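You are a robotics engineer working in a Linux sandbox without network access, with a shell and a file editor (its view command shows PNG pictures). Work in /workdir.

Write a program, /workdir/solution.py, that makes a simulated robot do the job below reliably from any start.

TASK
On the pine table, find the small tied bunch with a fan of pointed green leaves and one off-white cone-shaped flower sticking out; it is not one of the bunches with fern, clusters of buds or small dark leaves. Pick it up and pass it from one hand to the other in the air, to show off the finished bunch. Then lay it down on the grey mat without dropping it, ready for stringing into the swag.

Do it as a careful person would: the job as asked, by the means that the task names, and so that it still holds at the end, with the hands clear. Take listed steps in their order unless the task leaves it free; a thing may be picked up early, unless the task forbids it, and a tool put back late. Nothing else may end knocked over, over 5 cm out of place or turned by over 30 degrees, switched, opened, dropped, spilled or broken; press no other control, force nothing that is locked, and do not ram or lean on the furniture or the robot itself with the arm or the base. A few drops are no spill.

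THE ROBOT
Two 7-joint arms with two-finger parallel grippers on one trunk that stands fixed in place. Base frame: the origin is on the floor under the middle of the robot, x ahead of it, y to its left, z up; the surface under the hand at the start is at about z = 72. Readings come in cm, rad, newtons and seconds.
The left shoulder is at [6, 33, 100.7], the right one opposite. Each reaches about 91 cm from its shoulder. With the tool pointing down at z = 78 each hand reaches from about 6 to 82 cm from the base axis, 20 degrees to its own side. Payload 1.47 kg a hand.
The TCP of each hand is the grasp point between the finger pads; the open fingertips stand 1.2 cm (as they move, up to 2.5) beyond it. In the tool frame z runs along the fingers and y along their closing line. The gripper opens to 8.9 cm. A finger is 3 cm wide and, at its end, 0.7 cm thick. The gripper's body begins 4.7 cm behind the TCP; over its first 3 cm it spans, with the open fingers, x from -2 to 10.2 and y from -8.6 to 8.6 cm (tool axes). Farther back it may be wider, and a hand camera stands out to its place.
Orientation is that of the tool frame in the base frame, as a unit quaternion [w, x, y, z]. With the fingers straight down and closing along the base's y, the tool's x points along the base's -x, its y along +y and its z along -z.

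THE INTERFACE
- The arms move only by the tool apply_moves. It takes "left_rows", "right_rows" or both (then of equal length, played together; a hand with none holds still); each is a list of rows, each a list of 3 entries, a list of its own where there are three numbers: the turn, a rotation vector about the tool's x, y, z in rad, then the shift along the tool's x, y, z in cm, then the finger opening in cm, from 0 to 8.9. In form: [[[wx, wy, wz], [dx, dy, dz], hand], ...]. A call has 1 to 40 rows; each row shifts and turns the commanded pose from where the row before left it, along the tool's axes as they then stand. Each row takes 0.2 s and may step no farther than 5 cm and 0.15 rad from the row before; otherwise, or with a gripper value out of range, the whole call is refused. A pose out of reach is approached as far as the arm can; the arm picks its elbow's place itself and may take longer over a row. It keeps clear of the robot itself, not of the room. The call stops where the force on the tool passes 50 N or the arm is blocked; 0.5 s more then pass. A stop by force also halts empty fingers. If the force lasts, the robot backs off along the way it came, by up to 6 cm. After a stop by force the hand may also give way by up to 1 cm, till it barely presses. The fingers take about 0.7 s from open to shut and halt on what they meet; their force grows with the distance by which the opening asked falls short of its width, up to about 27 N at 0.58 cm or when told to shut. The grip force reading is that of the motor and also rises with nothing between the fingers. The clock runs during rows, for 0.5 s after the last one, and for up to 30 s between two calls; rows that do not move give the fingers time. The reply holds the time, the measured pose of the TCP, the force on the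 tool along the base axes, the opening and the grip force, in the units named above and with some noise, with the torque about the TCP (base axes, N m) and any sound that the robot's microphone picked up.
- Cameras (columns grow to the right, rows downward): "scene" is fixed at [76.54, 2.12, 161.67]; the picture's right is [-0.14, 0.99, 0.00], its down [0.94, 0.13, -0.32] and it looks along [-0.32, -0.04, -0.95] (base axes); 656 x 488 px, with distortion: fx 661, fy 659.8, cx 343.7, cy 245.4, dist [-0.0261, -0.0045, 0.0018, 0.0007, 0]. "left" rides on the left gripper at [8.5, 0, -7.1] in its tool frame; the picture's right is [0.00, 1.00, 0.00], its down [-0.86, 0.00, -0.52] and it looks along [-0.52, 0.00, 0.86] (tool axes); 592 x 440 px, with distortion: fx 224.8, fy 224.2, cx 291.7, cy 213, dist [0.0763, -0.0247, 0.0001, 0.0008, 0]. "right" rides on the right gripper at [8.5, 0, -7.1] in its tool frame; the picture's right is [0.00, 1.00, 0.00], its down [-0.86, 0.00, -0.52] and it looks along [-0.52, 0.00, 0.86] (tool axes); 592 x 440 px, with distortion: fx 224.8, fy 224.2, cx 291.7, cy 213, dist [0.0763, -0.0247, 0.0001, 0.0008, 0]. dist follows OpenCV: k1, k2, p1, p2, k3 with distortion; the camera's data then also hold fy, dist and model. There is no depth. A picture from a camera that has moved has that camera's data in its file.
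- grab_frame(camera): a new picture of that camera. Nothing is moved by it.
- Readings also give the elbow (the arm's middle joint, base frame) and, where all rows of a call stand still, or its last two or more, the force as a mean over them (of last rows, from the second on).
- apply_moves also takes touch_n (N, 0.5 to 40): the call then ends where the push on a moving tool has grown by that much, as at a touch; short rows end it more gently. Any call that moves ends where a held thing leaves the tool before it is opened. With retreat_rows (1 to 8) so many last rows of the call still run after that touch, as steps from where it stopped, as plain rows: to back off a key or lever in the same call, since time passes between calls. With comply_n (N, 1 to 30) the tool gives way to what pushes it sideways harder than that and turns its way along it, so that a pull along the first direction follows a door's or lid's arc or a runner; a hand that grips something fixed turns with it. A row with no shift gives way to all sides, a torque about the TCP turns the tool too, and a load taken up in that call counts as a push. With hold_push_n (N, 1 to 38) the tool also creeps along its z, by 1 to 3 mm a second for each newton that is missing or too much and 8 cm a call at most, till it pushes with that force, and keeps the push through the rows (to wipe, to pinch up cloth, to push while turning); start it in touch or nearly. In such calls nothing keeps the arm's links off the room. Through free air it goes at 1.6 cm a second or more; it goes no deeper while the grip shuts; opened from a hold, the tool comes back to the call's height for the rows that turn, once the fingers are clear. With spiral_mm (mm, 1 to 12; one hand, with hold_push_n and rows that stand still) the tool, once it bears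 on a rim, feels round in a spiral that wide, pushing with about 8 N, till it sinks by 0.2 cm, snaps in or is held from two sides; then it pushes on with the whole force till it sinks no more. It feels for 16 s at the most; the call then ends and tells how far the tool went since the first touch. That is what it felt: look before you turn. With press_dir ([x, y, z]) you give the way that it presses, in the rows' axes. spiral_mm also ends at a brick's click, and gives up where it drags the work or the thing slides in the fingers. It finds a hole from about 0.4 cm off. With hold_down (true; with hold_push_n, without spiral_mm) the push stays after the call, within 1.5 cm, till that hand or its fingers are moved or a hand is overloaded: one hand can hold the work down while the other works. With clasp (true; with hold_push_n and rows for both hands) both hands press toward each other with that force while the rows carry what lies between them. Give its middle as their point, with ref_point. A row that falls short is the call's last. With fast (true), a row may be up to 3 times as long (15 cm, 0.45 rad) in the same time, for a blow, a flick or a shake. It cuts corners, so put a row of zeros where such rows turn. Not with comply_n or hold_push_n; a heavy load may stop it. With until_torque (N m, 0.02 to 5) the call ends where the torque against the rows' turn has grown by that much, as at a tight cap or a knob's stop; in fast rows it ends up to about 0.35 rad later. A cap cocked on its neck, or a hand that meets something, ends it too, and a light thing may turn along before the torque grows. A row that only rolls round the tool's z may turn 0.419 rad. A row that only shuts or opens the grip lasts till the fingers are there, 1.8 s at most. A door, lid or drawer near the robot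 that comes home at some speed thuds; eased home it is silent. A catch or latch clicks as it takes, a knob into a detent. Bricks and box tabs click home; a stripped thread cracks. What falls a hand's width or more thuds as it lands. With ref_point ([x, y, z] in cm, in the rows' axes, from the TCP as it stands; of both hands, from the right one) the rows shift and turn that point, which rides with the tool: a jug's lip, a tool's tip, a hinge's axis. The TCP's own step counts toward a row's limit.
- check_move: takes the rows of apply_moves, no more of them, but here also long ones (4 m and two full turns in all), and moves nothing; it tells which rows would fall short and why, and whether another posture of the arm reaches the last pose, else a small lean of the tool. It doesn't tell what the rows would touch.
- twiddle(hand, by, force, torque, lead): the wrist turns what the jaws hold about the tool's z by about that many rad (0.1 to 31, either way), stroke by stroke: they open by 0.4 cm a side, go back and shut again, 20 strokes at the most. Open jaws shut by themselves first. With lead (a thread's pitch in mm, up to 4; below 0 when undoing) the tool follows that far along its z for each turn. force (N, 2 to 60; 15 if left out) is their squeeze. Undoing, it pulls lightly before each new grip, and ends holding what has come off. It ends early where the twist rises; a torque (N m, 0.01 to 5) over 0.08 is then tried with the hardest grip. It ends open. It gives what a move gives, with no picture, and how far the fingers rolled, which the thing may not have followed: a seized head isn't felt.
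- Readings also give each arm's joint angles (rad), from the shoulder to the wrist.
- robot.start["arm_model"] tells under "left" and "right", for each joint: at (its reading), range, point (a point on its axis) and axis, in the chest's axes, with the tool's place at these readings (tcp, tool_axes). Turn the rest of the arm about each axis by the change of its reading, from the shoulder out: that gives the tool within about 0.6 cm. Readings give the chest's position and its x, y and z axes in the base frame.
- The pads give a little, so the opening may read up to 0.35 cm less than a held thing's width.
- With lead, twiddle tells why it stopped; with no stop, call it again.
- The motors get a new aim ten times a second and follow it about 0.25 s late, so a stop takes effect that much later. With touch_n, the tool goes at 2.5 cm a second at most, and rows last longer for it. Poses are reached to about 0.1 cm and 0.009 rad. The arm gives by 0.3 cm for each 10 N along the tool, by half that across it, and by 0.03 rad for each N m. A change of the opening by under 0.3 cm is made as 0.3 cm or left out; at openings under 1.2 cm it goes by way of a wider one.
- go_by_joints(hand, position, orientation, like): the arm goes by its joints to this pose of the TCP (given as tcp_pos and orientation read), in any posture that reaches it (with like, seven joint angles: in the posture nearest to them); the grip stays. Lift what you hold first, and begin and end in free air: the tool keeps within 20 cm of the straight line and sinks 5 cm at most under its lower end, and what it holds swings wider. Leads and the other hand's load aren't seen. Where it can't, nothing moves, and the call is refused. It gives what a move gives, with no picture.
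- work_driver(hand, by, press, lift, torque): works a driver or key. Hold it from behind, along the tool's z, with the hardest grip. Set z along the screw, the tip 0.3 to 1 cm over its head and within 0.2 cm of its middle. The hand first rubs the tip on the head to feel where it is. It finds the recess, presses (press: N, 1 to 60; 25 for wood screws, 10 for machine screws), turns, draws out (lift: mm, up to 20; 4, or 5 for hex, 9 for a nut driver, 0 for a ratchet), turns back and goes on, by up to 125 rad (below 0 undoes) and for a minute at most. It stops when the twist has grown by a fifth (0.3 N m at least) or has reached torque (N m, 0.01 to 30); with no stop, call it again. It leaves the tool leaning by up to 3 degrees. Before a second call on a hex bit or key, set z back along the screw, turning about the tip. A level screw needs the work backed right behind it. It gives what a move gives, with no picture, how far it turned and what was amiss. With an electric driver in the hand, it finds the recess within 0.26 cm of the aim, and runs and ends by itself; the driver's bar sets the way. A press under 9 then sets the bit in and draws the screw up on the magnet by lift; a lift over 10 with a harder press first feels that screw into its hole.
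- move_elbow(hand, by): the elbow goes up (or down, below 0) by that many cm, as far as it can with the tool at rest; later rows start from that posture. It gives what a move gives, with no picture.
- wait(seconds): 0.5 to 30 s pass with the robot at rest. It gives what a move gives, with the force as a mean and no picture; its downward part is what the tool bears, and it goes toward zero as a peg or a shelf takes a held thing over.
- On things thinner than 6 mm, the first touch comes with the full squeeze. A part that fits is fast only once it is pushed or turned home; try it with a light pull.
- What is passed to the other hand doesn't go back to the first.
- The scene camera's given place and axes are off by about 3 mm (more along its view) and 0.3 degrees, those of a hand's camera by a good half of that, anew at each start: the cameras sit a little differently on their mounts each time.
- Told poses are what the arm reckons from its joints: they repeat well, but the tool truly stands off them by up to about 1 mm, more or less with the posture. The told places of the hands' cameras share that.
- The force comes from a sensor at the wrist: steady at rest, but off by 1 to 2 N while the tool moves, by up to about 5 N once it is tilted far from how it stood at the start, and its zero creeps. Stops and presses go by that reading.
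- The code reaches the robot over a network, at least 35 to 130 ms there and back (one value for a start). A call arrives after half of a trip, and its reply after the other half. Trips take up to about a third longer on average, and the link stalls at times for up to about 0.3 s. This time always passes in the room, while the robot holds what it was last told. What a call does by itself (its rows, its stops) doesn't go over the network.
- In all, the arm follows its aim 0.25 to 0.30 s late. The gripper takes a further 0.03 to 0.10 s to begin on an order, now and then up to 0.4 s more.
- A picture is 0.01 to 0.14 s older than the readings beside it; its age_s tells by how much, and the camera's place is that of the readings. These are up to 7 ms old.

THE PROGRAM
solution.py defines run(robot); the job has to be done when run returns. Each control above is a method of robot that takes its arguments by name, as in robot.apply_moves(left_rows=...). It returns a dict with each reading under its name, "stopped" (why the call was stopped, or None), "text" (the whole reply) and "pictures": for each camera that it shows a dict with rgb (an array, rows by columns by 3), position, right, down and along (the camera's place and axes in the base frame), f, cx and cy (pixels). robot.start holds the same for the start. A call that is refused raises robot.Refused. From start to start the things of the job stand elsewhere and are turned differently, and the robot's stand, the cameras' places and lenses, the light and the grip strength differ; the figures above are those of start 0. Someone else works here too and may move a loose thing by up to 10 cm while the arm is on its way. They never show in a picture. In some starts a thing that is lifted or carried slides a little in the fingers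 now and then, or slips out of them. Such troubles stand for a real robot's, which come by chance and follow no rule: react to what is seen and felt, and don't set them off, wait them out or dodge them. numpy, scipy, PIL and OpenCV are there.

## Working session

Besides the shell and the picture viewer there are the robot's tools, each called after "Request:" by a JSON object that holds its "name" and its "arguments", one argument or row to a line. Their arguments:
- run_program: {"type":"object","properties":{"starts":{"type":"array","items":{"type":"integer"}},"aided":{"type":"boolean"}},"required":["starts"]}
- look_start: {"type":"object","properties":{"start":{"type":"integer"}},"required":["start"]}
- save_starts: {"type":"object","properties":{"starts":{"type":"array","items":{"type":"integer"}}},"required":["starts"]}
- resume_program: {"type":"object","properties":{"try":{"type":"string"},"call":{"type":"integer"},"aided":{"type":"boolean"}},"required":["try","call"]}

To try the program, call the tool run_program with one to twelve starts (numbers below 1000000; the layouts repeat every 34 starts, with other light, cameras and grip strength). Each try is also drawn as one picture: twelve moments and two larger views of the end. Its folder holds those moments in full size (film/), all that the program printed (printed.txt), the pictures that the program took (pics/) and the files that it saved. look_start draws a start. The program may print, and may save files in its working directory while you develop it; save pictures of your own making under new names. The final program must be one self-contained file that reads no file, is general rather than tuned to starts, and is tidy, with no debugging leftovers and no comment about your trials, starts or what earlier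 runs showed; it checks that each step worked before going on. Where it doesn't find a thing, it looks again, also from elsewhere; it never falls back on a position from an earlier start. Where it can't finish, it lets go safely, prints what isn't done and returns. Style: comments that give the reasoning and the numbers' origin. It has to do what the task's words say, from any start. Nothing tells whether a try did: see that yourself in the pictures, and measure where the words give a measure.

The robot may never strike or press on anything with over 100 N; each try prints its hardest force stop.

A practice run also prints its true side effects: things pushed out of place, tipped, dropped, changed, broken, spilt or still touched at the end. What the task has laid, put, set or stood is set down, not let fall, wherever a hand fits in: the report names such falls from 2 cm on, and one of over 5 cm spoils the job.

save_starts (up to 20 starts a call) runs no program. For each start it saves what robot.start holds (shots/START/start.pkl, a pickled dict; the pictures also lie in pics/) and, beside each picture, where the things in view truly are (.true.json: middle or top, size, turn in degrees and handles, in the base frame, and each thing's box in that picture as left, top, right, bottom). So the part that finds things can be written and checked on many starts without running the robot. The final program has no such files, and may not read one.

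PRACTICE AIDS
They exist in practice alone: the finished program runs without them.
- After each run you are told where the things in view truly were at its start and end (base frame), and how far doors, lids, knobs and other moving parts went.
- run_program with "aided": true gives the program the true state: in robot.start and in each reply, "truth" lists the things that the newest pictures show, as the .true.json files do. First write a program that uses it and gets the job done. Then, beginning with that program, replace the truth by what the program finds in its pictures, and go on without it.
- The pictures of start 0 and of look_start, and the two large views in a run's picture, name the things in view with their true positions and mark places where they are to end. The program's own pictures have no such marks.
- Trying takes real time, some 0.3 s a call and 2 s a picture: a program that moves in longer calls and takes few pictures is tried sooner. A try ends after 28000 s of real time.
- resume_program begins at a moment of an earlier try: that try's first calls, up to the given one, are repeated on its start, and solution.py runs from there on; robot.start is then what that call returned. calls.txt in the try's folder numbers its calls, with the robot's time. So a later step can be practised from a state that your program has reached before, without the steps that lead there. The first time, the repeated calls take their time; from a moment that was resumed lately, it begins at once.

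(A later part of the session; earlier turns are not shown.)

```bash
cd /workdir && ls . src dev runs && cat dev/mk.sh && cat src/a_geom.py src/b_rig.py
```

```text
.:
__pycache__
dev
pics
runs
shots
solution.py
src
start0
view

dev:
aid.py
aided_fit.py
balls.npy
common.py
data.py
e1.py
e2.py
e3.py
e4.py
e5.py
e6.py
kin.py
lib.py
logwrap.py
mk.sh
mont.py
pm.py
putballs.py
t1.py
t2.py
t3.py
t4.py
tr.sh
train.py
v1.py
v2.py
v3.py
z.py
z2.py

runs:
002_start0
003_start0
004_start0
005_start0
006_start0
007_start0
008_start0
008_start3
009_start1
009_start10
009_start11
009_start2
009_start4
009_start5
009_start7
009_start8

src:
a_geom.py
b_rig.py
c_view.py
d_model.py
e_chart.py
f_fit.py
g_plan.py
h_job.py
#!/bin/bash
cd /workdir
case $1 in
 aided) cat src/a_geom.py src/b_rig.py src/c_view.py src/d_model.py src/e_chart.py dev/aided_fit.py src/g_plan.py src/h_job.py dev/logwrap.py > solution.py;;
 log) cat src/[a-h]_*.py dev/logwrap.py $2 > solution.py;;
 final) cat src/[a-h]_*.py > solution.py;;
esac
python -m py_compile solution.py
import collections
import itertools

import cv2
import numpy as np
from scipy.spatial.transform import Rotation

HANDS = ("left", "right")
TABLE_Z = 72.0
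TIP = 2.48
OPEN = 8.9
MAX_ROWS = 40
FINGER_HALF = 1.5
UP = np.array([0.0, 0.0, 1.0])


class Unfinished(Exception):
    pass


class Retry(Exception):
    pass


def unit(v):
    v = np.asarray(v, float)
    return v / np.linalg.norm(v, axis=-1, keepdims=True)


def pose(shift=(0, 0, 0), turn=(0, 0, 0)):
    T = np.eye(4)
    T[:3, :3] = Rotation.from_rotvec(np.array(turn, float)).as_matrix()
    T[:3, 3] = shift
    return T


def place(T, points):
    return np.asarray(points, float) @ T[:3, :3].T + T[:3, 3]


def inverse(T):
    return np.linalg.inv(T)


def turn_of(T):
    return Rotation.from_matrix(T[:3, :3]).as_rotvec()


def yaw_of(T):
    return np.arctan2(T[1, 0], T[0, 0])


def tilt_of(T):
    return np.arccos(np.clip(T[2, 2], -1, 1))


def wrap(angle):
    return (angle + np.pi) % (2 * np.pi) - np.pi


def raised(T, height):
    return pose(UP * height) @ T


def apart(A, B):
    return np.linalg.norm(A[:3, 3] - B[:3, 3]), np.linalg.norm(turn_of(inverse(A) @ B))


def box(low, high):
    return np.array(list(itertools.product(*zip(low, high))), float)


def ramp(value, low, high):
    return np.clip((value - low) / (high - low), 0, 1)


BALL = unit([corner for corner in itertools.product((-1, 0, 1), repeat=3) if any(corner)])


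def sweep(start, goal, step, step_turn, pivot=(0, 0, 0), long_way=False):
    """Poses from start to goal: the tool point `pivot` goes straight, the speed eases in and out."""
    a, b = place(start, pivot), place(goal, pivot)
    change = goal @ inverse(start)
    yaw = np.arctan2(change[1, 0] - change[0, 1], change[0, 0] + change[1, 1])
    tilt = turn_of(pose(turn=-yaw * UP) @ change)
    if long_way:
        yaw -= np.sign(yaw) * 2 * np.pi
    angle = abs(yaw) + np.linalg.norm(tilt)
    length = np.linalg.norm(b - a) + angle * np.linalg.norm(pivot)
    n = int(np.ceil(max(length / step, angle / step_turn, 1)))
    speed = np.minimum(1, np.minimum(np.arange(1, n + 3), np.arange(n + 2, 0, -1)) / 3) if n > 2 else np.ones(n)
    path = []
    for t in np.cumsum(speed) / speed.sum():
        T = pose(turn=t * yaw * UP) @ pose(turn=t * tilt) @ start
        T[:3, 3] = a + t * (b - a) - T[:3, :3] @ pivot
        path.append(T)
    return path


class Arm:
    def __init__(self, start, hand):
        model = start["arm_model"][hand]
        chest = np.eye(4)
        chest[:3, :3], chest[:3, 3] = np.transpose(start["chest axes"]), start["chest position"]
        self.at = np.array(model["at"])
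        self.low, self.high = np.transpose(model["range"])
        self.points = place(chest, model["point"])
        self.axes = unit(np.array(model["axis"]) @ chest[:3, :3].T)
        self.cross = np.array([np.cross(np.eye(3), axis) for axis in self.axes])
        self.tool = chest @ pose(model["tcp"], Rotation.from_matrix(np.transpose(model["tool_axes"])).as_rotvec())
        self.shoulder = self.points[0]

    def forward(self, q):
        angle = (np.asarray(q) - self.at)[:, None, None]
        turns = np.eye(3) + np.sin(angle) * self.cross + (1 - np.cos(angle)) * self.cross @ self.cross
        T, points, axes = np.eye(4), np.empty((7, 3)), np.empty((7, 3))
        for i in range(7):
            points[i], axes[i] = T[:3, :3] @ self.points[i] + T[:3, 3], T[:3, :3] @ self.axes[i]
            T[:3, :3] = T[:3, :3] @ turns[i]
            T[:3, 3] = points[i] - T[:3, :3] @ self.points[i]
        return T @ self.tool, points, axes

    def solve(self, T, swing):
        out = place(T, (0, 0, -20)) - self.shoulder
        q = np.array([np.arctan2(out[1], out[0]) * self.axes[0, 2] - 0.7 * swing, 0.5, swing, 1.8, 0, 0.9, 0])
        now, _, axes = self.forward(q)
        q[6] = np.arctan2(np.cross(now[:3, 0], T[:3, 0]) @ axes[6], now[:3, 0] @ T[:3, 0])
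        for _ in range(20):
            now, points, axes = self.forward(q)
            error = np.r_[(T - now)[:3, 3] / 30, turn_of(T @ inverse(now))]
            if np.abs(error).max() < 3e-3:
                q[6] = wrap(q[6])
                return q
            J = np.vstack([np.cross(axes, now[:3, 3] - points).T / 30, axes.T])
            J[:, 2] = 0
            step = J.T @ np.linalg.solve(J @ J.T + 1e-3 * np.eye(6), error)
            q += step * min(1, 0.5 / np.abs(step).max())
        return None

    def posture(self, T):
        """(strain, joints); strain is inf out of reach."""
        if np.linalg.norm(place(T, (0, 0, -15)) - self.shoulder) > 78:
            return np.inf, None
        for swing in (0, 0.7, -0.7):
            q = self.solve(T, swing)
            if q is None:
                break
            room = np.minimum(q - self.low, self.high - q)
            if room[6] < 0.12:
                continue
            if room.min() < 0.08 or q[3] < 0.35:
                break
            strain = 4 * max(0, 1.15 - q[3]) ** 2 + 8 * max(0, q[3] - 2.7) ** 2 + 3 * max(0, 0.5 - room[6]) ** 2
            return strain + 4 * max(0, 0.4 - q[5]) ** 2 + 0.3 * abs(swing), q
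        return np.inf, None


class Rig:
    """The robot's controls in terms of 4 x 4 poses."""

    def __init__(self, robot):
        self.robot = robot
        self.readings = dict(robot.start)
        self.arms = {hand: Arm(robot.start, hand) for hand in HANDS}
        self.asked = {hand: OPEN for hand in HANDS}

    def note(self, reply):
        self.readings.update(reply)
        return reply["stopped"]

    def tool(self, hand):
        w, x, y, z = self.readings[hand + "_orientation"]
        return pose(self.readings[hand + "_tcp_pos"], Rotation.from_quat([x, y, z, w]).as_rotvec())

    def opening(self, hand):
        return self.readings[hand + "_opening"]

    def is_at(self, hand, goal, within=0.5):
        shift, turn = apart(self.tool(hand), goal)
        return shift < within and turn < within / 10

    def rows(self, hand, path):
        steps = [inverse(a) @ b for a, b in zip([self.tool(hand)] + path, path)]
        return [[turn_of(step).tolist(), step[:3, 3].tolist(), float(self.asked[hand])] for step in steps]

    def reaches(self, hand, path):
        rows = self.rows(hand, path[::-1][::len(path) // MAX_ROWS + 1][::-1])
        return hand + " hand would fall short" not in self.robot.check_move(**{hand + "_rows": rows})

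    def follow(self, hand, path, **options):
        for i in range(0, len(path), MAX_ROWS):
            rows = self.rows(hand, path[i:i + MAX_ROWS])
            stopped = self.note(self.robot.apply_moves(**{hand + "_rows": rows}, **options))
            if stopped:
                return stopped
        return None

    def move(self, hand, goal, step=3.0, **options):
        return self.follow(hand, sweep(self.tool(hand), goal, step, 0.12), **options)

    def swing(self, hand, goal):
        joints = self.arms[hand].posture(goal)[1]
        if joints is None:
            return False
        x, y, z, w = Rotation.from_matrix(goal[:3, :3]).as_quat().tolist()
        try:
            self.note(self.robot.go_by_joints(hand=hand, position=goal[:3, 3].tolist(), orientation=[w, x, y, z], like=joints.tolist()))
        except self.robot.Refused:
            return False
        return self.is_at(hand, goal, 1.0)

    def grip(self, hand, opening):
        self.asked[hand] = opening
        self.note(self.robot.apply_moves(**{hand + "_rows": [[[0, 0, 0], [0, 0, 0], float(opening)]] * 2}))
        return self.opening(hand)

    def solids(self, camera):
        solids = []
        for hand in HANDS:
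            tool, half = self.tool(hand), self.opening(hand) / 2
            tip = np.interp(2 * half, (3, 5, 7, OPEN), (TIP, 2.3, 1.9, 1.3))
            for side in (-1, 1):
                finger = [(half - 0.15, tip + 0.2), (half + 1.0, tip + 0.2), (half - 0.15, tip - 6.5), (half + 2.4, tip - 4.0)]
                knuckle = [(half, tip - 5), (half + 2.6, tip - 4.0), (0.6 * half + 4.2, -6.0), (0, -9.0), (4.5, -9.0)]
                solids += [place(tool, [(x, side * y, z) for x in (-1.7, 1.7) for y, z in part]) for part in (finger, knuckle)]
            solids.append(place(tool, box((-3.9, -5.2, -7.4 if hand == camera else -17), (3.0, 5.2, -4.6))))
            if hand != camera:
                solids.append(place(tool, box((3, -2.4, -17), (11, 2.4, -4.6))))
                solids.append(place(tool, box((-7, -2.6, -13), (0, 2.6, -8))))
                joints = self.arms[hand].forward(self.readings[hand + "_joint angles"])[1]
                chain = [joints[0] - 25 * UP, joints[0], joints[2], joints[3], joints[4], place(tool, (0, 0, -32)), place(tool, (0, 0, -19))]
                solids += [np.vstack([a + 7 * BALL, b + 7 * BALL]) for a, b in zip(chain, chain[1:])]
        return solids

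    def look(self, camera):
        return View(self.robot.grab_frame(camera=camera)["pictures"][camera], self.solids(camera))
```

```bash
cd /workdir && cat src/c_view.py src/d_model.py src/e_chart.py src/f_fit.py
```

```text
GREEN, TEAL, PALE, PINE, SEEN = range(5)


class View:
    def __init__(self, picture, solids):
        self.origin = np.array(picture["position"], float)
        self.axes = np.array([picture["right"], picture["down"], picture["along"]], float)
        self.focal = np.array([picture["f"], picture.get("fy", picture["f"])])
        self.middle = np.array([picture["cx"], picture["cy"]])
        self.dist = picture.get("dist", [0] * 5)
        self.rgb = picture["rgb"]
        r, g, b = cv2.split(cv2.GaussianBlur(np.asarray(picture["rgb"], np.float32), (0, 0), 0.7))
        total = r + g + b + 25
        excess, warm = (2 * g - r - b) / total, (r - b) / total
        green = ramp(excess, 0.04, 0.10)
        pale = (1 - green) * ramp(warm, 0.12, 0.04) * ramp(total, 180, 280)
        pine = (1 - green) * ramp(warm, 0.11, 0.15) * ramp(warm, 0.36, 0.30) * ramp(total, 130, 200)
        seen = np.ones(total.shape, np.uint8)
        for solid in solids:
            rays = (solid - self.origin) @ self.axes.T
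            if (rays[:, 2] > 1).any():
                rays[:, 2] = np.maximum(rays[:, 2], 0.5)
                cv2.fillConvexPoly(seen, cv2.convexHull(self.pixels(rays).astype(np.int32)), 0)
        layers = [green, green * ramp(warm, 0.02, -0.03), pale, pine, 1]
        self.layers = [(layer * seen).astype(np.float32) for layer in layers]

    def pixels(self, rays):
        x, y = rays[..., 0] / rays[..., 2], rays[..., 1] / rays[..., 2]
        k1, k2, p1, p2, k3 = self.dist
        r2 = np.minimum(x * x + y * y, 3.0)
        gain = 1 + r2 * (k1 + r2 * (k2 + r2 * k3))
        bent = np.stack([x * gain + 2 * p1 * x * y + p2 * (r2 + 2 * x * x), y * gain + 2 * p2 * x * y + p1 * (r2 + 2 * y * y)], -1)
        return bent * self.focal + self.middle

    def project(self, points):
        rays = (points - self.origin) @ self.axes.T
        ahead = rays[..., 2:] > 0.4 * np.linalg.norm(rays, axis=-1, keepdims=True)
        return np.where(ahead, self.pixels(np.where(ahead, rays, 1)), -10).astype(np.float32)

    def sample(self, points, layers):
        pixels = self.project(points)
        return np.array([cv2.remap(self.layers[i], pixels, None, cv2.INTER_LINEAR) for i in layers])


FOLIAGE = np.array([
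    (-12, 10, -1, 1.5), (41, -8, 2, 6.6), (53, -8, 1, 9), (65, -4, 2, 4.8), (73, -2, 3, 4.4), (82, 0, 3, 3.7),
    (90, 1, 2, 3.5), (26, -9, 10, 3.2), (40, -10, 15, 3.7), (44, -12, 17, 1.5), (53, -12, 9, 3.6),
    (58, -14, 8, 4.3), (59, -17, -5, 8.1), (65, -15, 12, 1.7), (65, -16, 12, 1.7), (64, -20, 25, 1.5),
    (65, -17, 6, 4.1), (66, -17, -5, 1.6), (72, -18, 7, 4.1), (77, -18, 6, 4.5), (83, -19, 6, 4.7),
    (88, -20, 8, 3.3), (93, -20, 8, 3.5), (97, -22, 7, 1.5), (98, -21, 9, 4.1), (104, -21, 12, 6.3),
    (110, -20, 17, 5.4), (110, -28, 16, 3.8), (34, -16, 9, 8), (43, -16, 10, 2), (45, -17, 17, 1.5),
    (45, -20, 1, 9), (65, -31, 4, 4.7), (73, -34, 5, 3.5), (80, -37, 6, 3.2), (15, -8, 3, 4.8), (54, -30, 0, 7.9),
    (62, -35, -4, 5.2), (61, -45, 5, 6.5), (68, -49, 5, 4.4), (73, -52, 5, 2.8), (20, -15, 0, 8), (26, -23, 3, 8.8),
    (38, -29, 4, 11), (51, -40, 3, 10.8), (55, -58, 1, 4.7), (62, -68, 1, 4.6), (66, -72, 0, 3.1), (34, -41, 3, 11),
    (35, -45, 17, 1.5), (46, -54, -1, 11), (44, -70, -3, 11), (57, -64, 2, 6.4), (50, -77, 0, 6.3),
    (53, -84, -1, 4.3), (21, -33, 4, 9.1), (31, -49, 7, 10.8), (34, -53, 13, 1.5), (31, -59, 14, 2.8),
    (30, -62, 6, 11), (32, -82, 0, 11), (42, -82, -2, 9.4), (49, -90, -2, 6.6), (50, -99, -1, 3), (16, -24, 5, 4.7),
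    (21, -43, 9, 5.9), (20, -53, 9, 6.6), (25, -71, 2, 11), (19, -84, 0, 5), (25, -93, -2, 6.4), (33, -95, 5, 3.9),
    (27, -103, -1, 4.7), (8, -31, -1, 6.6), (11, -43, -5, 10.2), (7, -55, -4, 11), (14, -63, -5, 10.4),
    (4, -71, -2, 5), (2, -76, -3, 3.6), (16, -77, 3, 4), (2, -36, -2, 5.4), (-2, -43, -3, 5.3), (-4, -50, -3, 4.8),
    (-4, -58, -3, 5), (-4, -65, -5, 4.4),
]) / 10
KNOT = np.array([1.1, -0.5, 0.0])
RIM = np.array([(-1.5, 1.3, 0), (9.6, 0.3, 0), (15.2, -1.8, 0), (15.2, -2.8, 0), (5.7, -10.6, 0), (3.3, -11.4, 0), (0.6, -8.3, 0), (-0.5, -4.8, 0)])
MIDDLE = np.array([5.5, -3.3, 0.0])
FAN = np.array([3.8, -6.3, 0.5])
CONE = np.array([12.4, -2.3, 0.85])
LYING_Z = TABLE_Z + 0.5
MAT_HALF = np.array([10.0, 11.0])
MAT_Z = TABLE_Z + 0.7
MAT_RIM = np.array([(-1, -1, 0), (1, -1, 0), (1, 1, 0), (-1, 1, 0)]) * (*MAT_HALF, 0)


CELL = 0.5


def grid(x0, x1, y0, y1, cell, z=0.0):
    x, y = np.meshgrid(np.arange(x0, x1 + cell / 2, cell), np.arange(y0, y1 + cell / 2, cell))
    return np.stack([x, y, np.full_like(x, z)], -1)


def depth_in(polygon, points):
    polygon = np.ascontiguousarray(polygon[:, :2], np.float32)
    depths = [cv2.pointPolygonTest(polygon, (float(p[0]), float(p[1])), True) for p in np.reshape(points, (-1, 3))]
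    return np.reshape(depths, np.shape(points)[:-1])


def shared(mask):
    return mask / np.sum(mask)


class Chart:
    def __init__(self, views, z):
        self.points = grid(0, 110, -90, 75, CELL, z)
        total = 0
        for view in views:
            rays = self.points - view.origin
            detail = view.focal[0] * np.abs(rays[..., 2]) / (rays ** 2).sum(-1)
            total = total + view.sample(self.points, range(5)) * np.minimum(1, detail / 5) ** 2
        self.layers = (total / np.maximum(total[SEEN], 0.1)).astype(np.float32)

    def match(self, stamp, angles, allowed=True):
        best, size = (-np.inf, None), stamp[SEEN].shape
        for angle in angles:
            turn = cv2.getRotationMatrix2D((size[0] // 2, size[1] // 2), -np.degrees(angle), 1)
            score = sum(cv2.filter2D(self.layers[i], -1, cv2.warpAffine(np.float32(weights), turn, size), borderType=cv2.BORDER_CONSTANT)
                        for i, weights in stamp.items())
            score = np.where(allowed, score, -1)
            at = np.unravel_index(score.argmax(), score.shape)
            if score[at] > best[0]:
                best = score[at], pose(self.points[at], angle * UP)
        return best


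def find_mat(views):
    outside = (np.abs(grid(-18, 18, -18, 18, CELL)[..., :2]) - MAT_HALF).max(-1)
    inner = shared((outside < -0.3) * np.where(outside > -2.5, 3.0, 1.0))
    ring = shared((outside > 0.3) & (outside < 2.5))
    stamp = {PALE: inner - ring, PINE: ring - inner, GREEN: 0.5 * (inner + ring), SEEN: -0.25 * (inner + ring)}
    score, mat = Chart(views, MAT_Z).match(stamp, np.radians(np.arange(0, 180, 5)))
    return mat, score / 1.5


class Table:
    def __init__(self, views, mat):
        chart = Chart(views, TABLE_Z)
        self.points = chart.points
        pine = cv2.morphologyEx(np.uint8(chart.layers[PINE] > 0.7), cv2.MORPH_OPEN, np.ones((5, 5)))
        by_mat = np.linalg.norm(self.points - mat[:3, 3], axis=-1) < 14
        labels = cv2.connectedComponents(pine | by_mat.astype(np.uint8))[1]
        top = np.zeros_like(pine)
        cv2.fillConvexPoly(top, cv2.convexHull(cv2.findNonZero(np.uint8(labels == labels[by_mat][0]) & pine)), 1)
        self.inside = CELL * (cv2.distanceTransform(top, cv2.DIST_L2, 5) - cv2.distanceTransform(1 - top, cv2.DIST_L2, 5))
        self.bare = (chart.layers[PINE] > 0.5) & (top > 0)

    def at(self, layer, points):
        cells = np.round((np.asarray(points)[..., :2] - self.points[0, 0, :2]) / CELL).astype(int)
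        cells = np.clip(cells, 0, np.array(layer.shape[::-1]) - 1)
        return layer[cells[..., 1], cells[..., 0]]


def search_bunch(views, table):
    points = grid(-13, 13, -13, 13, CELL) + MIDDLE
    depth = (FOLIAGE[:, 3] - np.linalg.norm(points[..., None, :2] - FOLIAGE[:, :2], axis=-1)).max(-1)
    to_cone = np.linalg.norm(points - CONE - (0.9, 0, 0), axis=-1)
    leaves, cone = shared(depth > 0), shared(to_cone < 1.4)
    fan = shared((depth > 0) & (np.linalg.norm(points - FAN, axis=-1) < 4))
    ring = shared((depth < -0.6) & (depth > -2.5) & (to_cone > 2))
    stamp = {GREEN: 0.4 * leaves - 0.7 * ring, TEAL: 0.2 * fan, PALE: 0.2 * cone, PINE: 0.2 * ring - 0.1 * cone, SEEN: 0 * ring}
    chart, found = Chart(views, LYING_Z + 0.6), []
    for flip in (0, 1):
        score, spot = chart.match({i: w[::-1] if flip else w for i, w in stamp.items()}, np.radians(np.arange(0, 360, 10)), table.inside > -8)
        found.append((score, raised(spot, -0.6) @ pose(turn=(flip * np.pi, 0, 0)) @ pose(-MIDDLE)))
    return found


def foliage(flower_bend=0.0, fan_bend=0.0):
    out = FOLIAGE[:, :2] - KNOT[:2]
    bend = np.where(np.arctan2(out[:, 1], out[:, 0]) > np.radians(-32), flower_bend, fan_bend)
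    balls = FOLIAGE.copy()
    balls[:, 2] += np.linalg.norm(out, axis=1) * np.radians(bend) * (out[:, 0] > out[:, 1])
    return balls


class Patch:
    CELL, HALF = 0.15, 13.5

    def __init__(self, view, middle):
        self.origin, self.distance = view.origin, np.linalg.norm(middle - view.origin)
        along = unit(middle - view.origin)
        right = unit(np.cross(view.axes[1], along))
        self.axes = np.array([right, np.cross(along, right), along])
        points = middle + grid(-self.HALF, self.HALF, -self.HALF, self.HALF, self.CELL) @ self.axes
        self.green, self.seen = view.sample(points, [GREEN, SEEN])
        self.trust = 1 / (1 + (self.distance / 30) ** 2)

    def draw(self, bunch, balls):
        rays = (place(bunch, balls[:, :3]) - self.origin) @ self.axes.T
        scale = self.distance / np.maximum(rays[:, 2:], 2)
        discs = np.hstack([rays[:, :2] * scale + self.HALF, balls[:, 3:] * scale - 0.08]) * 16 / self.CELL
        image = np.zeros(self.green.shape, np.uint8)
        for x, y, radius in np.round(discs).astype(int).tolist():
            cv2.circle(image, (x, y), max(radius, 1), 255, -1, cv2.LINE_AA, 4)
        return image / np.float32(255)

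    def misfit(self, bunch, balls, blur):
        difference = cv2.resize((self.draw(bunch, balls) - self.green) * self.seen, None, fx=0.5, fy=0.5, interpolation=cv2.INTER_AREA)
        return cv2.GaussianBlur(difference, (0, 0), blur / self.CELL / 2).ravel()

    def overlap(self, bunch, balls):
        drawn = self.draw(bunch, balls)
        near = cv2.dilate(drawn, np.ones((11, 11))) * self.seen
        return np.array([(np.minimum(drawn, self.green) * near).sum(), (np.maximum(drawn, self.green) * near).sum(), 0.25 * drawn.sum()])


def fit(views, guess, balls, frame, slack, start=np.zeros(6)):
    def posed(change):
        return frame @ pose(change[:3], change[3:]) @ inverse(frame) @ guess

    change, prior = np.array(start, float), np.diag(1 / np.square(slack))
    patches = [Patch(view, place(posed(change), MIDDLE)) for view in views]
    patches = [patch for patch in patches if patch.overlap(posed(change), balls) @ (0, 1, -1) > 0]
    if not patches:
        return guess, 0.0
    nudges = np.diag([0.1, 0.1, 0.1, 0.015, 0.015, 0.015])
    for blur in (1.5, 1.5, 1.0, 1.0, 0.6, 0.6, 0.3, 0.3, 0.3):
        normal, pull = prior.copy(), prior @ change
        for patch in patches:
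            misfit = patch.misfit(posed(change), balls, blur)
            slopes = np.array([(patch.misfit(posed(change + nudge), balls, blur) - misfit) / nudge.sum() for nudge in nudges])
            weights = patch.trust * 0.5 / blur / (1 + (misfit / 0.35) ** 2)
            normal += slopes * weights @ slopes.T
            pull += slopes @ (weights * misfit)
        change -= np.linalg.solve(normal, pull)
    common, either, least = sum(patch.trust * patch.overlap(posed(change), balls) for patch in patches)
    return posed(change), common / max(either, least)


def settle(views, guess, mat):
    middle = place(guess, MIDDLE)
    on_mat = depth_in(place(mat, MAT_RIM), middle) > -6
    give = 0.5 if on_mat or guess[2, 2] < 0 else 0.1
    return fit(views, guess, FOLIAGE, pose(middle), (4, 4, give, give / 8, give / 8, 0.4))
```

```bash
cd /workdir && cat src/g_plan.py
```

```text
Hold = collections.namedtuple("Hold", "site heading opening widths")
BY_FLOWER = Hold(CONE, np.radians(-3), 5.0, (1.9, 3.2))
BY_TIE = Hold(np.array([-0.6, -0.15, 0.0]), np.radians(148), 4.2, (0.4, 2.7))
BY_END = Hold(np.array([-1.05, 0.9, 0.0]), np.radians(145), 2.8, (0.35, 1.0))
GIVER_LEAN = 10
RECEIVER_LEAN = 13
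TIE_DEPTH = 1.5
PASS_Z = LYING_Z + 11
Pick = collections.namedtuple("Pick", "hand hold lean roll")


def other(hand):
    return HANDS[1 - HANDS.index(hand)]


def side_of(hand):
    return 1 if hand == "left" else -1


def cheapest(options, strain):
    best, least = None, np.inf
    for cost, option in sorted(options, key=lambda pair: pair[0]):
        if cost >= least:
            break
        total = cost + strain(option)
        if total < least:
            best, least = option, total
    return best


def lying(bunch, middle, yaw):
    T = pose(turn=yaw * UP) @ pose(turn=(0 if bunch[2, 2] > 0 else np.pi, 0, 0))
    T[:3, 3] = middle - T[:3, :3] @ MIDDLE
    return T


def grasp(bunch, hold, lean, depth, roll=0):
    lean, roll = np.radians([lean, roll])
    out = bunch[:3, :3] @ (np.cos(hold.heading), np.sin(hold.heading), 0)
    down = -bunch[:3, 2] * np.sign(bunch[2, 2])
    site = np.eye(4)
    site[:3] = np.transpose([out, np.cross(down, out), down, place(bunch, hold.site)])
    slope, way = np.tan(max(abs(lean), 0.01)), 1 if lean >= 0 else -1
    covered = min(depth * (slope + 1 / slope), 2 * FINGER_HALF / np.cos(lean))
    corner = (way * (covered / 2 - depth * slope), 0, depth)
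    return site @ pose(turn=(roll, 0, 0)) @ pose(corner, (0, -lean, 0)) @ pose((-way * FINGER_HALF, 0, -TIP))


def table_grasp(bunch, pick, floor=TABLE_Z):
    gap = 0.3 + 2.5 * np.sin(np.radians(abs(pick.roll))) if pick.hold is BY_FLOWER else 0.1
    depth = place(bunch, pick.hold.site)[2] - floor - gap
    return grasp(bunch, pick.hold, pick.lean, np.clip(depth, 0.3, 1.6), pick.roll)


def fit_to_pass(pick):
    return pick.hold is BY_FLOWER and pick.lean >= 0


def pick_strain(arms, bunch, pick):
    tool = table_grasp(bunch, pick)
    strain = arms[pick.hand].posture(tool)[0]
    return strain if np.isinf(strain) else max(strain, arms[pick.hand].posture(raised(tool, 12))[0])


def choose_pick(arms, bunch, hands, middle_y):
    options = []
    for hand in hands:
        across = 0.3 * ramp(-side_of(hand) * (bunch[1, 3] - middle_y), -15, 15) + 2 * ramp(-side_of(hand) * place(bunch, CONE)[1], 15, 35)
        for lean, roll in itertools.product((GIVER_LEAN, 18, 3, -10, -20, -30, -42), (0, 10, -10)):
            cost = abs(lean - GIVER_LEAN) / 40 + abs(roll) / 25 + (lean < 0)
            options.append((cost + across, Pick(hand, BY_FLOWER, lean, roll)))
        options.append((6 + across, Pick(hand, BY_END, 14, 0)))
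    return cheapest(options, lambda pick: pick_strain(arms, bunch, pick))


def choose_rest(arms, bunch, pick, table, mat):
    middle, held = place(bunch, MIDDLE), inverse(table_grasp(bunch, pick)) @ bunch
    footprint = grid(-3, 18, -13, 3, 1)
    footprint = footprint[(depth_in(RIM, footprint) > -1.5) | (np.linalg.norm(footprint - CONE, axis=-1) < 4.5)]
    options = []
    for shift, turn in itertools.product(grid(-27, 27, -27, 27, 3).reshape(-1, 3), np.radians(np.arange(-120, 121, 20))):
        rest = lying(bunch, middle + shift, yaw_of(bunch) + turn)
        under = place(rest, footprint)
        vacated = depth_in(place(bunch, RIM), under) > -1.5 if np.linalg.norm(shift) < 18 else False
        if table.at(table.inside, under).min() > 1 and depth_in(place(mat, MAT_RIM), rest[:3, 3]) < -3:
            taken = np.mean(~(table.at(table.bare, under) | vacated))
            options.append((np.linalg.norm(shift) / 25 + abs(turn) / 4 + 30 * taken, rest))
    regrip = Pick(pick.hand, BY_FLOWER, GIVER_LEAN, 0)
    return cheapest(options, lambda rest: 2 * pick_strain(arms, rest, regrip) + 0.3 * arms[pick.hand].posture(raised(rest @ inverse(held), 3))[0])


def choose_meeting(arms, giver, held, start, table, mat):
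    options = []
    for spot, turn in itertools.product(grid(36, 68, -20, 20, 4, PASS_Z).reshape(-1, 3), np.radians([0, 15, -15, 30, -30])):
        way = np.linalg.norm(spot - place(start, MIDDLE)) + np.linalg.norm(spot - mat[:3, 3])
        cost = 3 * ramp(table.at(table.inside, spot), 20, 0) ** 2 + way / 100 + abs(turn) + abs(spot[1]) / 60
        toward = np.pi / 2 * side_of(giver) - np.arctan2(*(CONE - BY_TIE.site)[1::-1]) * np.sign(start[2, 2])
        options.append((cost, lying(start, spot, toward + turn)))

    def strain(bunch):
        take = grasp(bunch, BY_TIE, RECEIVER_LEAN, TIE_DEPTH)
        return arms[giver].posture(bunch @ inverse(held))[0] + sum(arms[other(giver)].posture(raised(take, up))[0] for up in (0, 11))

    return cheapest(options, strain)


def choose_berth(arm, held, now, mat):
    options = []
    for yaw in np.radians(np.arange(0, 360, 10)):
        level = lying(now, (0, 0, 0), yaw)
        rim = place(level, RIM)[:, :2]
        shifts = grid(-5, 5, -5, 5, 0.25).reshape(-1, 3)
        room = (MAT_HALF - np.abs(rim + shifts[:, None, :2])).min(-1)
        merit = np.minimum(room.min(1), 2.0) + 0.3 * room[:, 0]
        berth = mat @ pose(shifts[merit.argmax()]) @ level
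        options.append((3.5 - merit.max() + abs(wrap(yaw_of(berth) - yaw_of(now))) / 2, berth))
    return cheapest(options, lambda berth: max(arm.posture(raised(berth @ inverse(held), up))[0] for up in (0, 10)))


def carry_paths(arm, start, joints, goal, pivot):
    for bend, long_way in itertools.product((0, 4, 8, 12, -5), (False, True)):
        path = sweep(start, goal, 3.2, 0.13, pivot, long_way)
        if bend and len(path) < 2 * abs(bend):
            continue
        for i, step in enumerate(path):
            step[:2, 3] += bend * np.sin(np.pi * (i + 1) / len(path)) ** 2 * unit(arm.shoulder[:2] - step[:2, 3])
        postures = [arm.solve(step, 0) for step in path[1::2]]
        if all(q is not None and q[3] > 0.5 for q in postures) and (np.abs(np.diff([q[6] for q in [joints] + postures])) < 3).all():
            yield path


def clearance(point, shoulder, places):
    gaps = []
    for end in places:
        along = end[:2] - shoulder[:2]
        t = np.clip((point[:2] - shoulder[:2]) @ along / (along @ along), 0, 1)
        gaps.append(np.linalg.norm(point[:2] - shoulder[:2] - t * along))
    return min(gaps)


def choose_lookout(arms, hand, places, target):
    options = []
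    for bearing, radius in itertools.product(np.radians(np.arange(0, 130, 15)), (38, 48)):
        spot = arms[hand].shoulder + (radius * np.cos(bearing), side_of(hand) * radius * np.sin(bearing), 3)
        away = np.arctan2(*(spot - target)[1::-1])
        crowding = 6 * ramp(clearance(spot, arms[other(hand)].shoulder, places), 42, 22) ** 2
        for turn in (0, 0.5, -0.5, 1.0, -1.0):
            options.append((crowding + bearing / 2 + abs(turn) / 2, pose(spot, away * UP) @ pose(turn=(0, 0.6, 0)) @ pose(turn=turn * UP) @ pose(turn=(np.pi, 0, 0))))
    return cheapest(options, lambda tool: arms[hand].posture(tool)[0])
```

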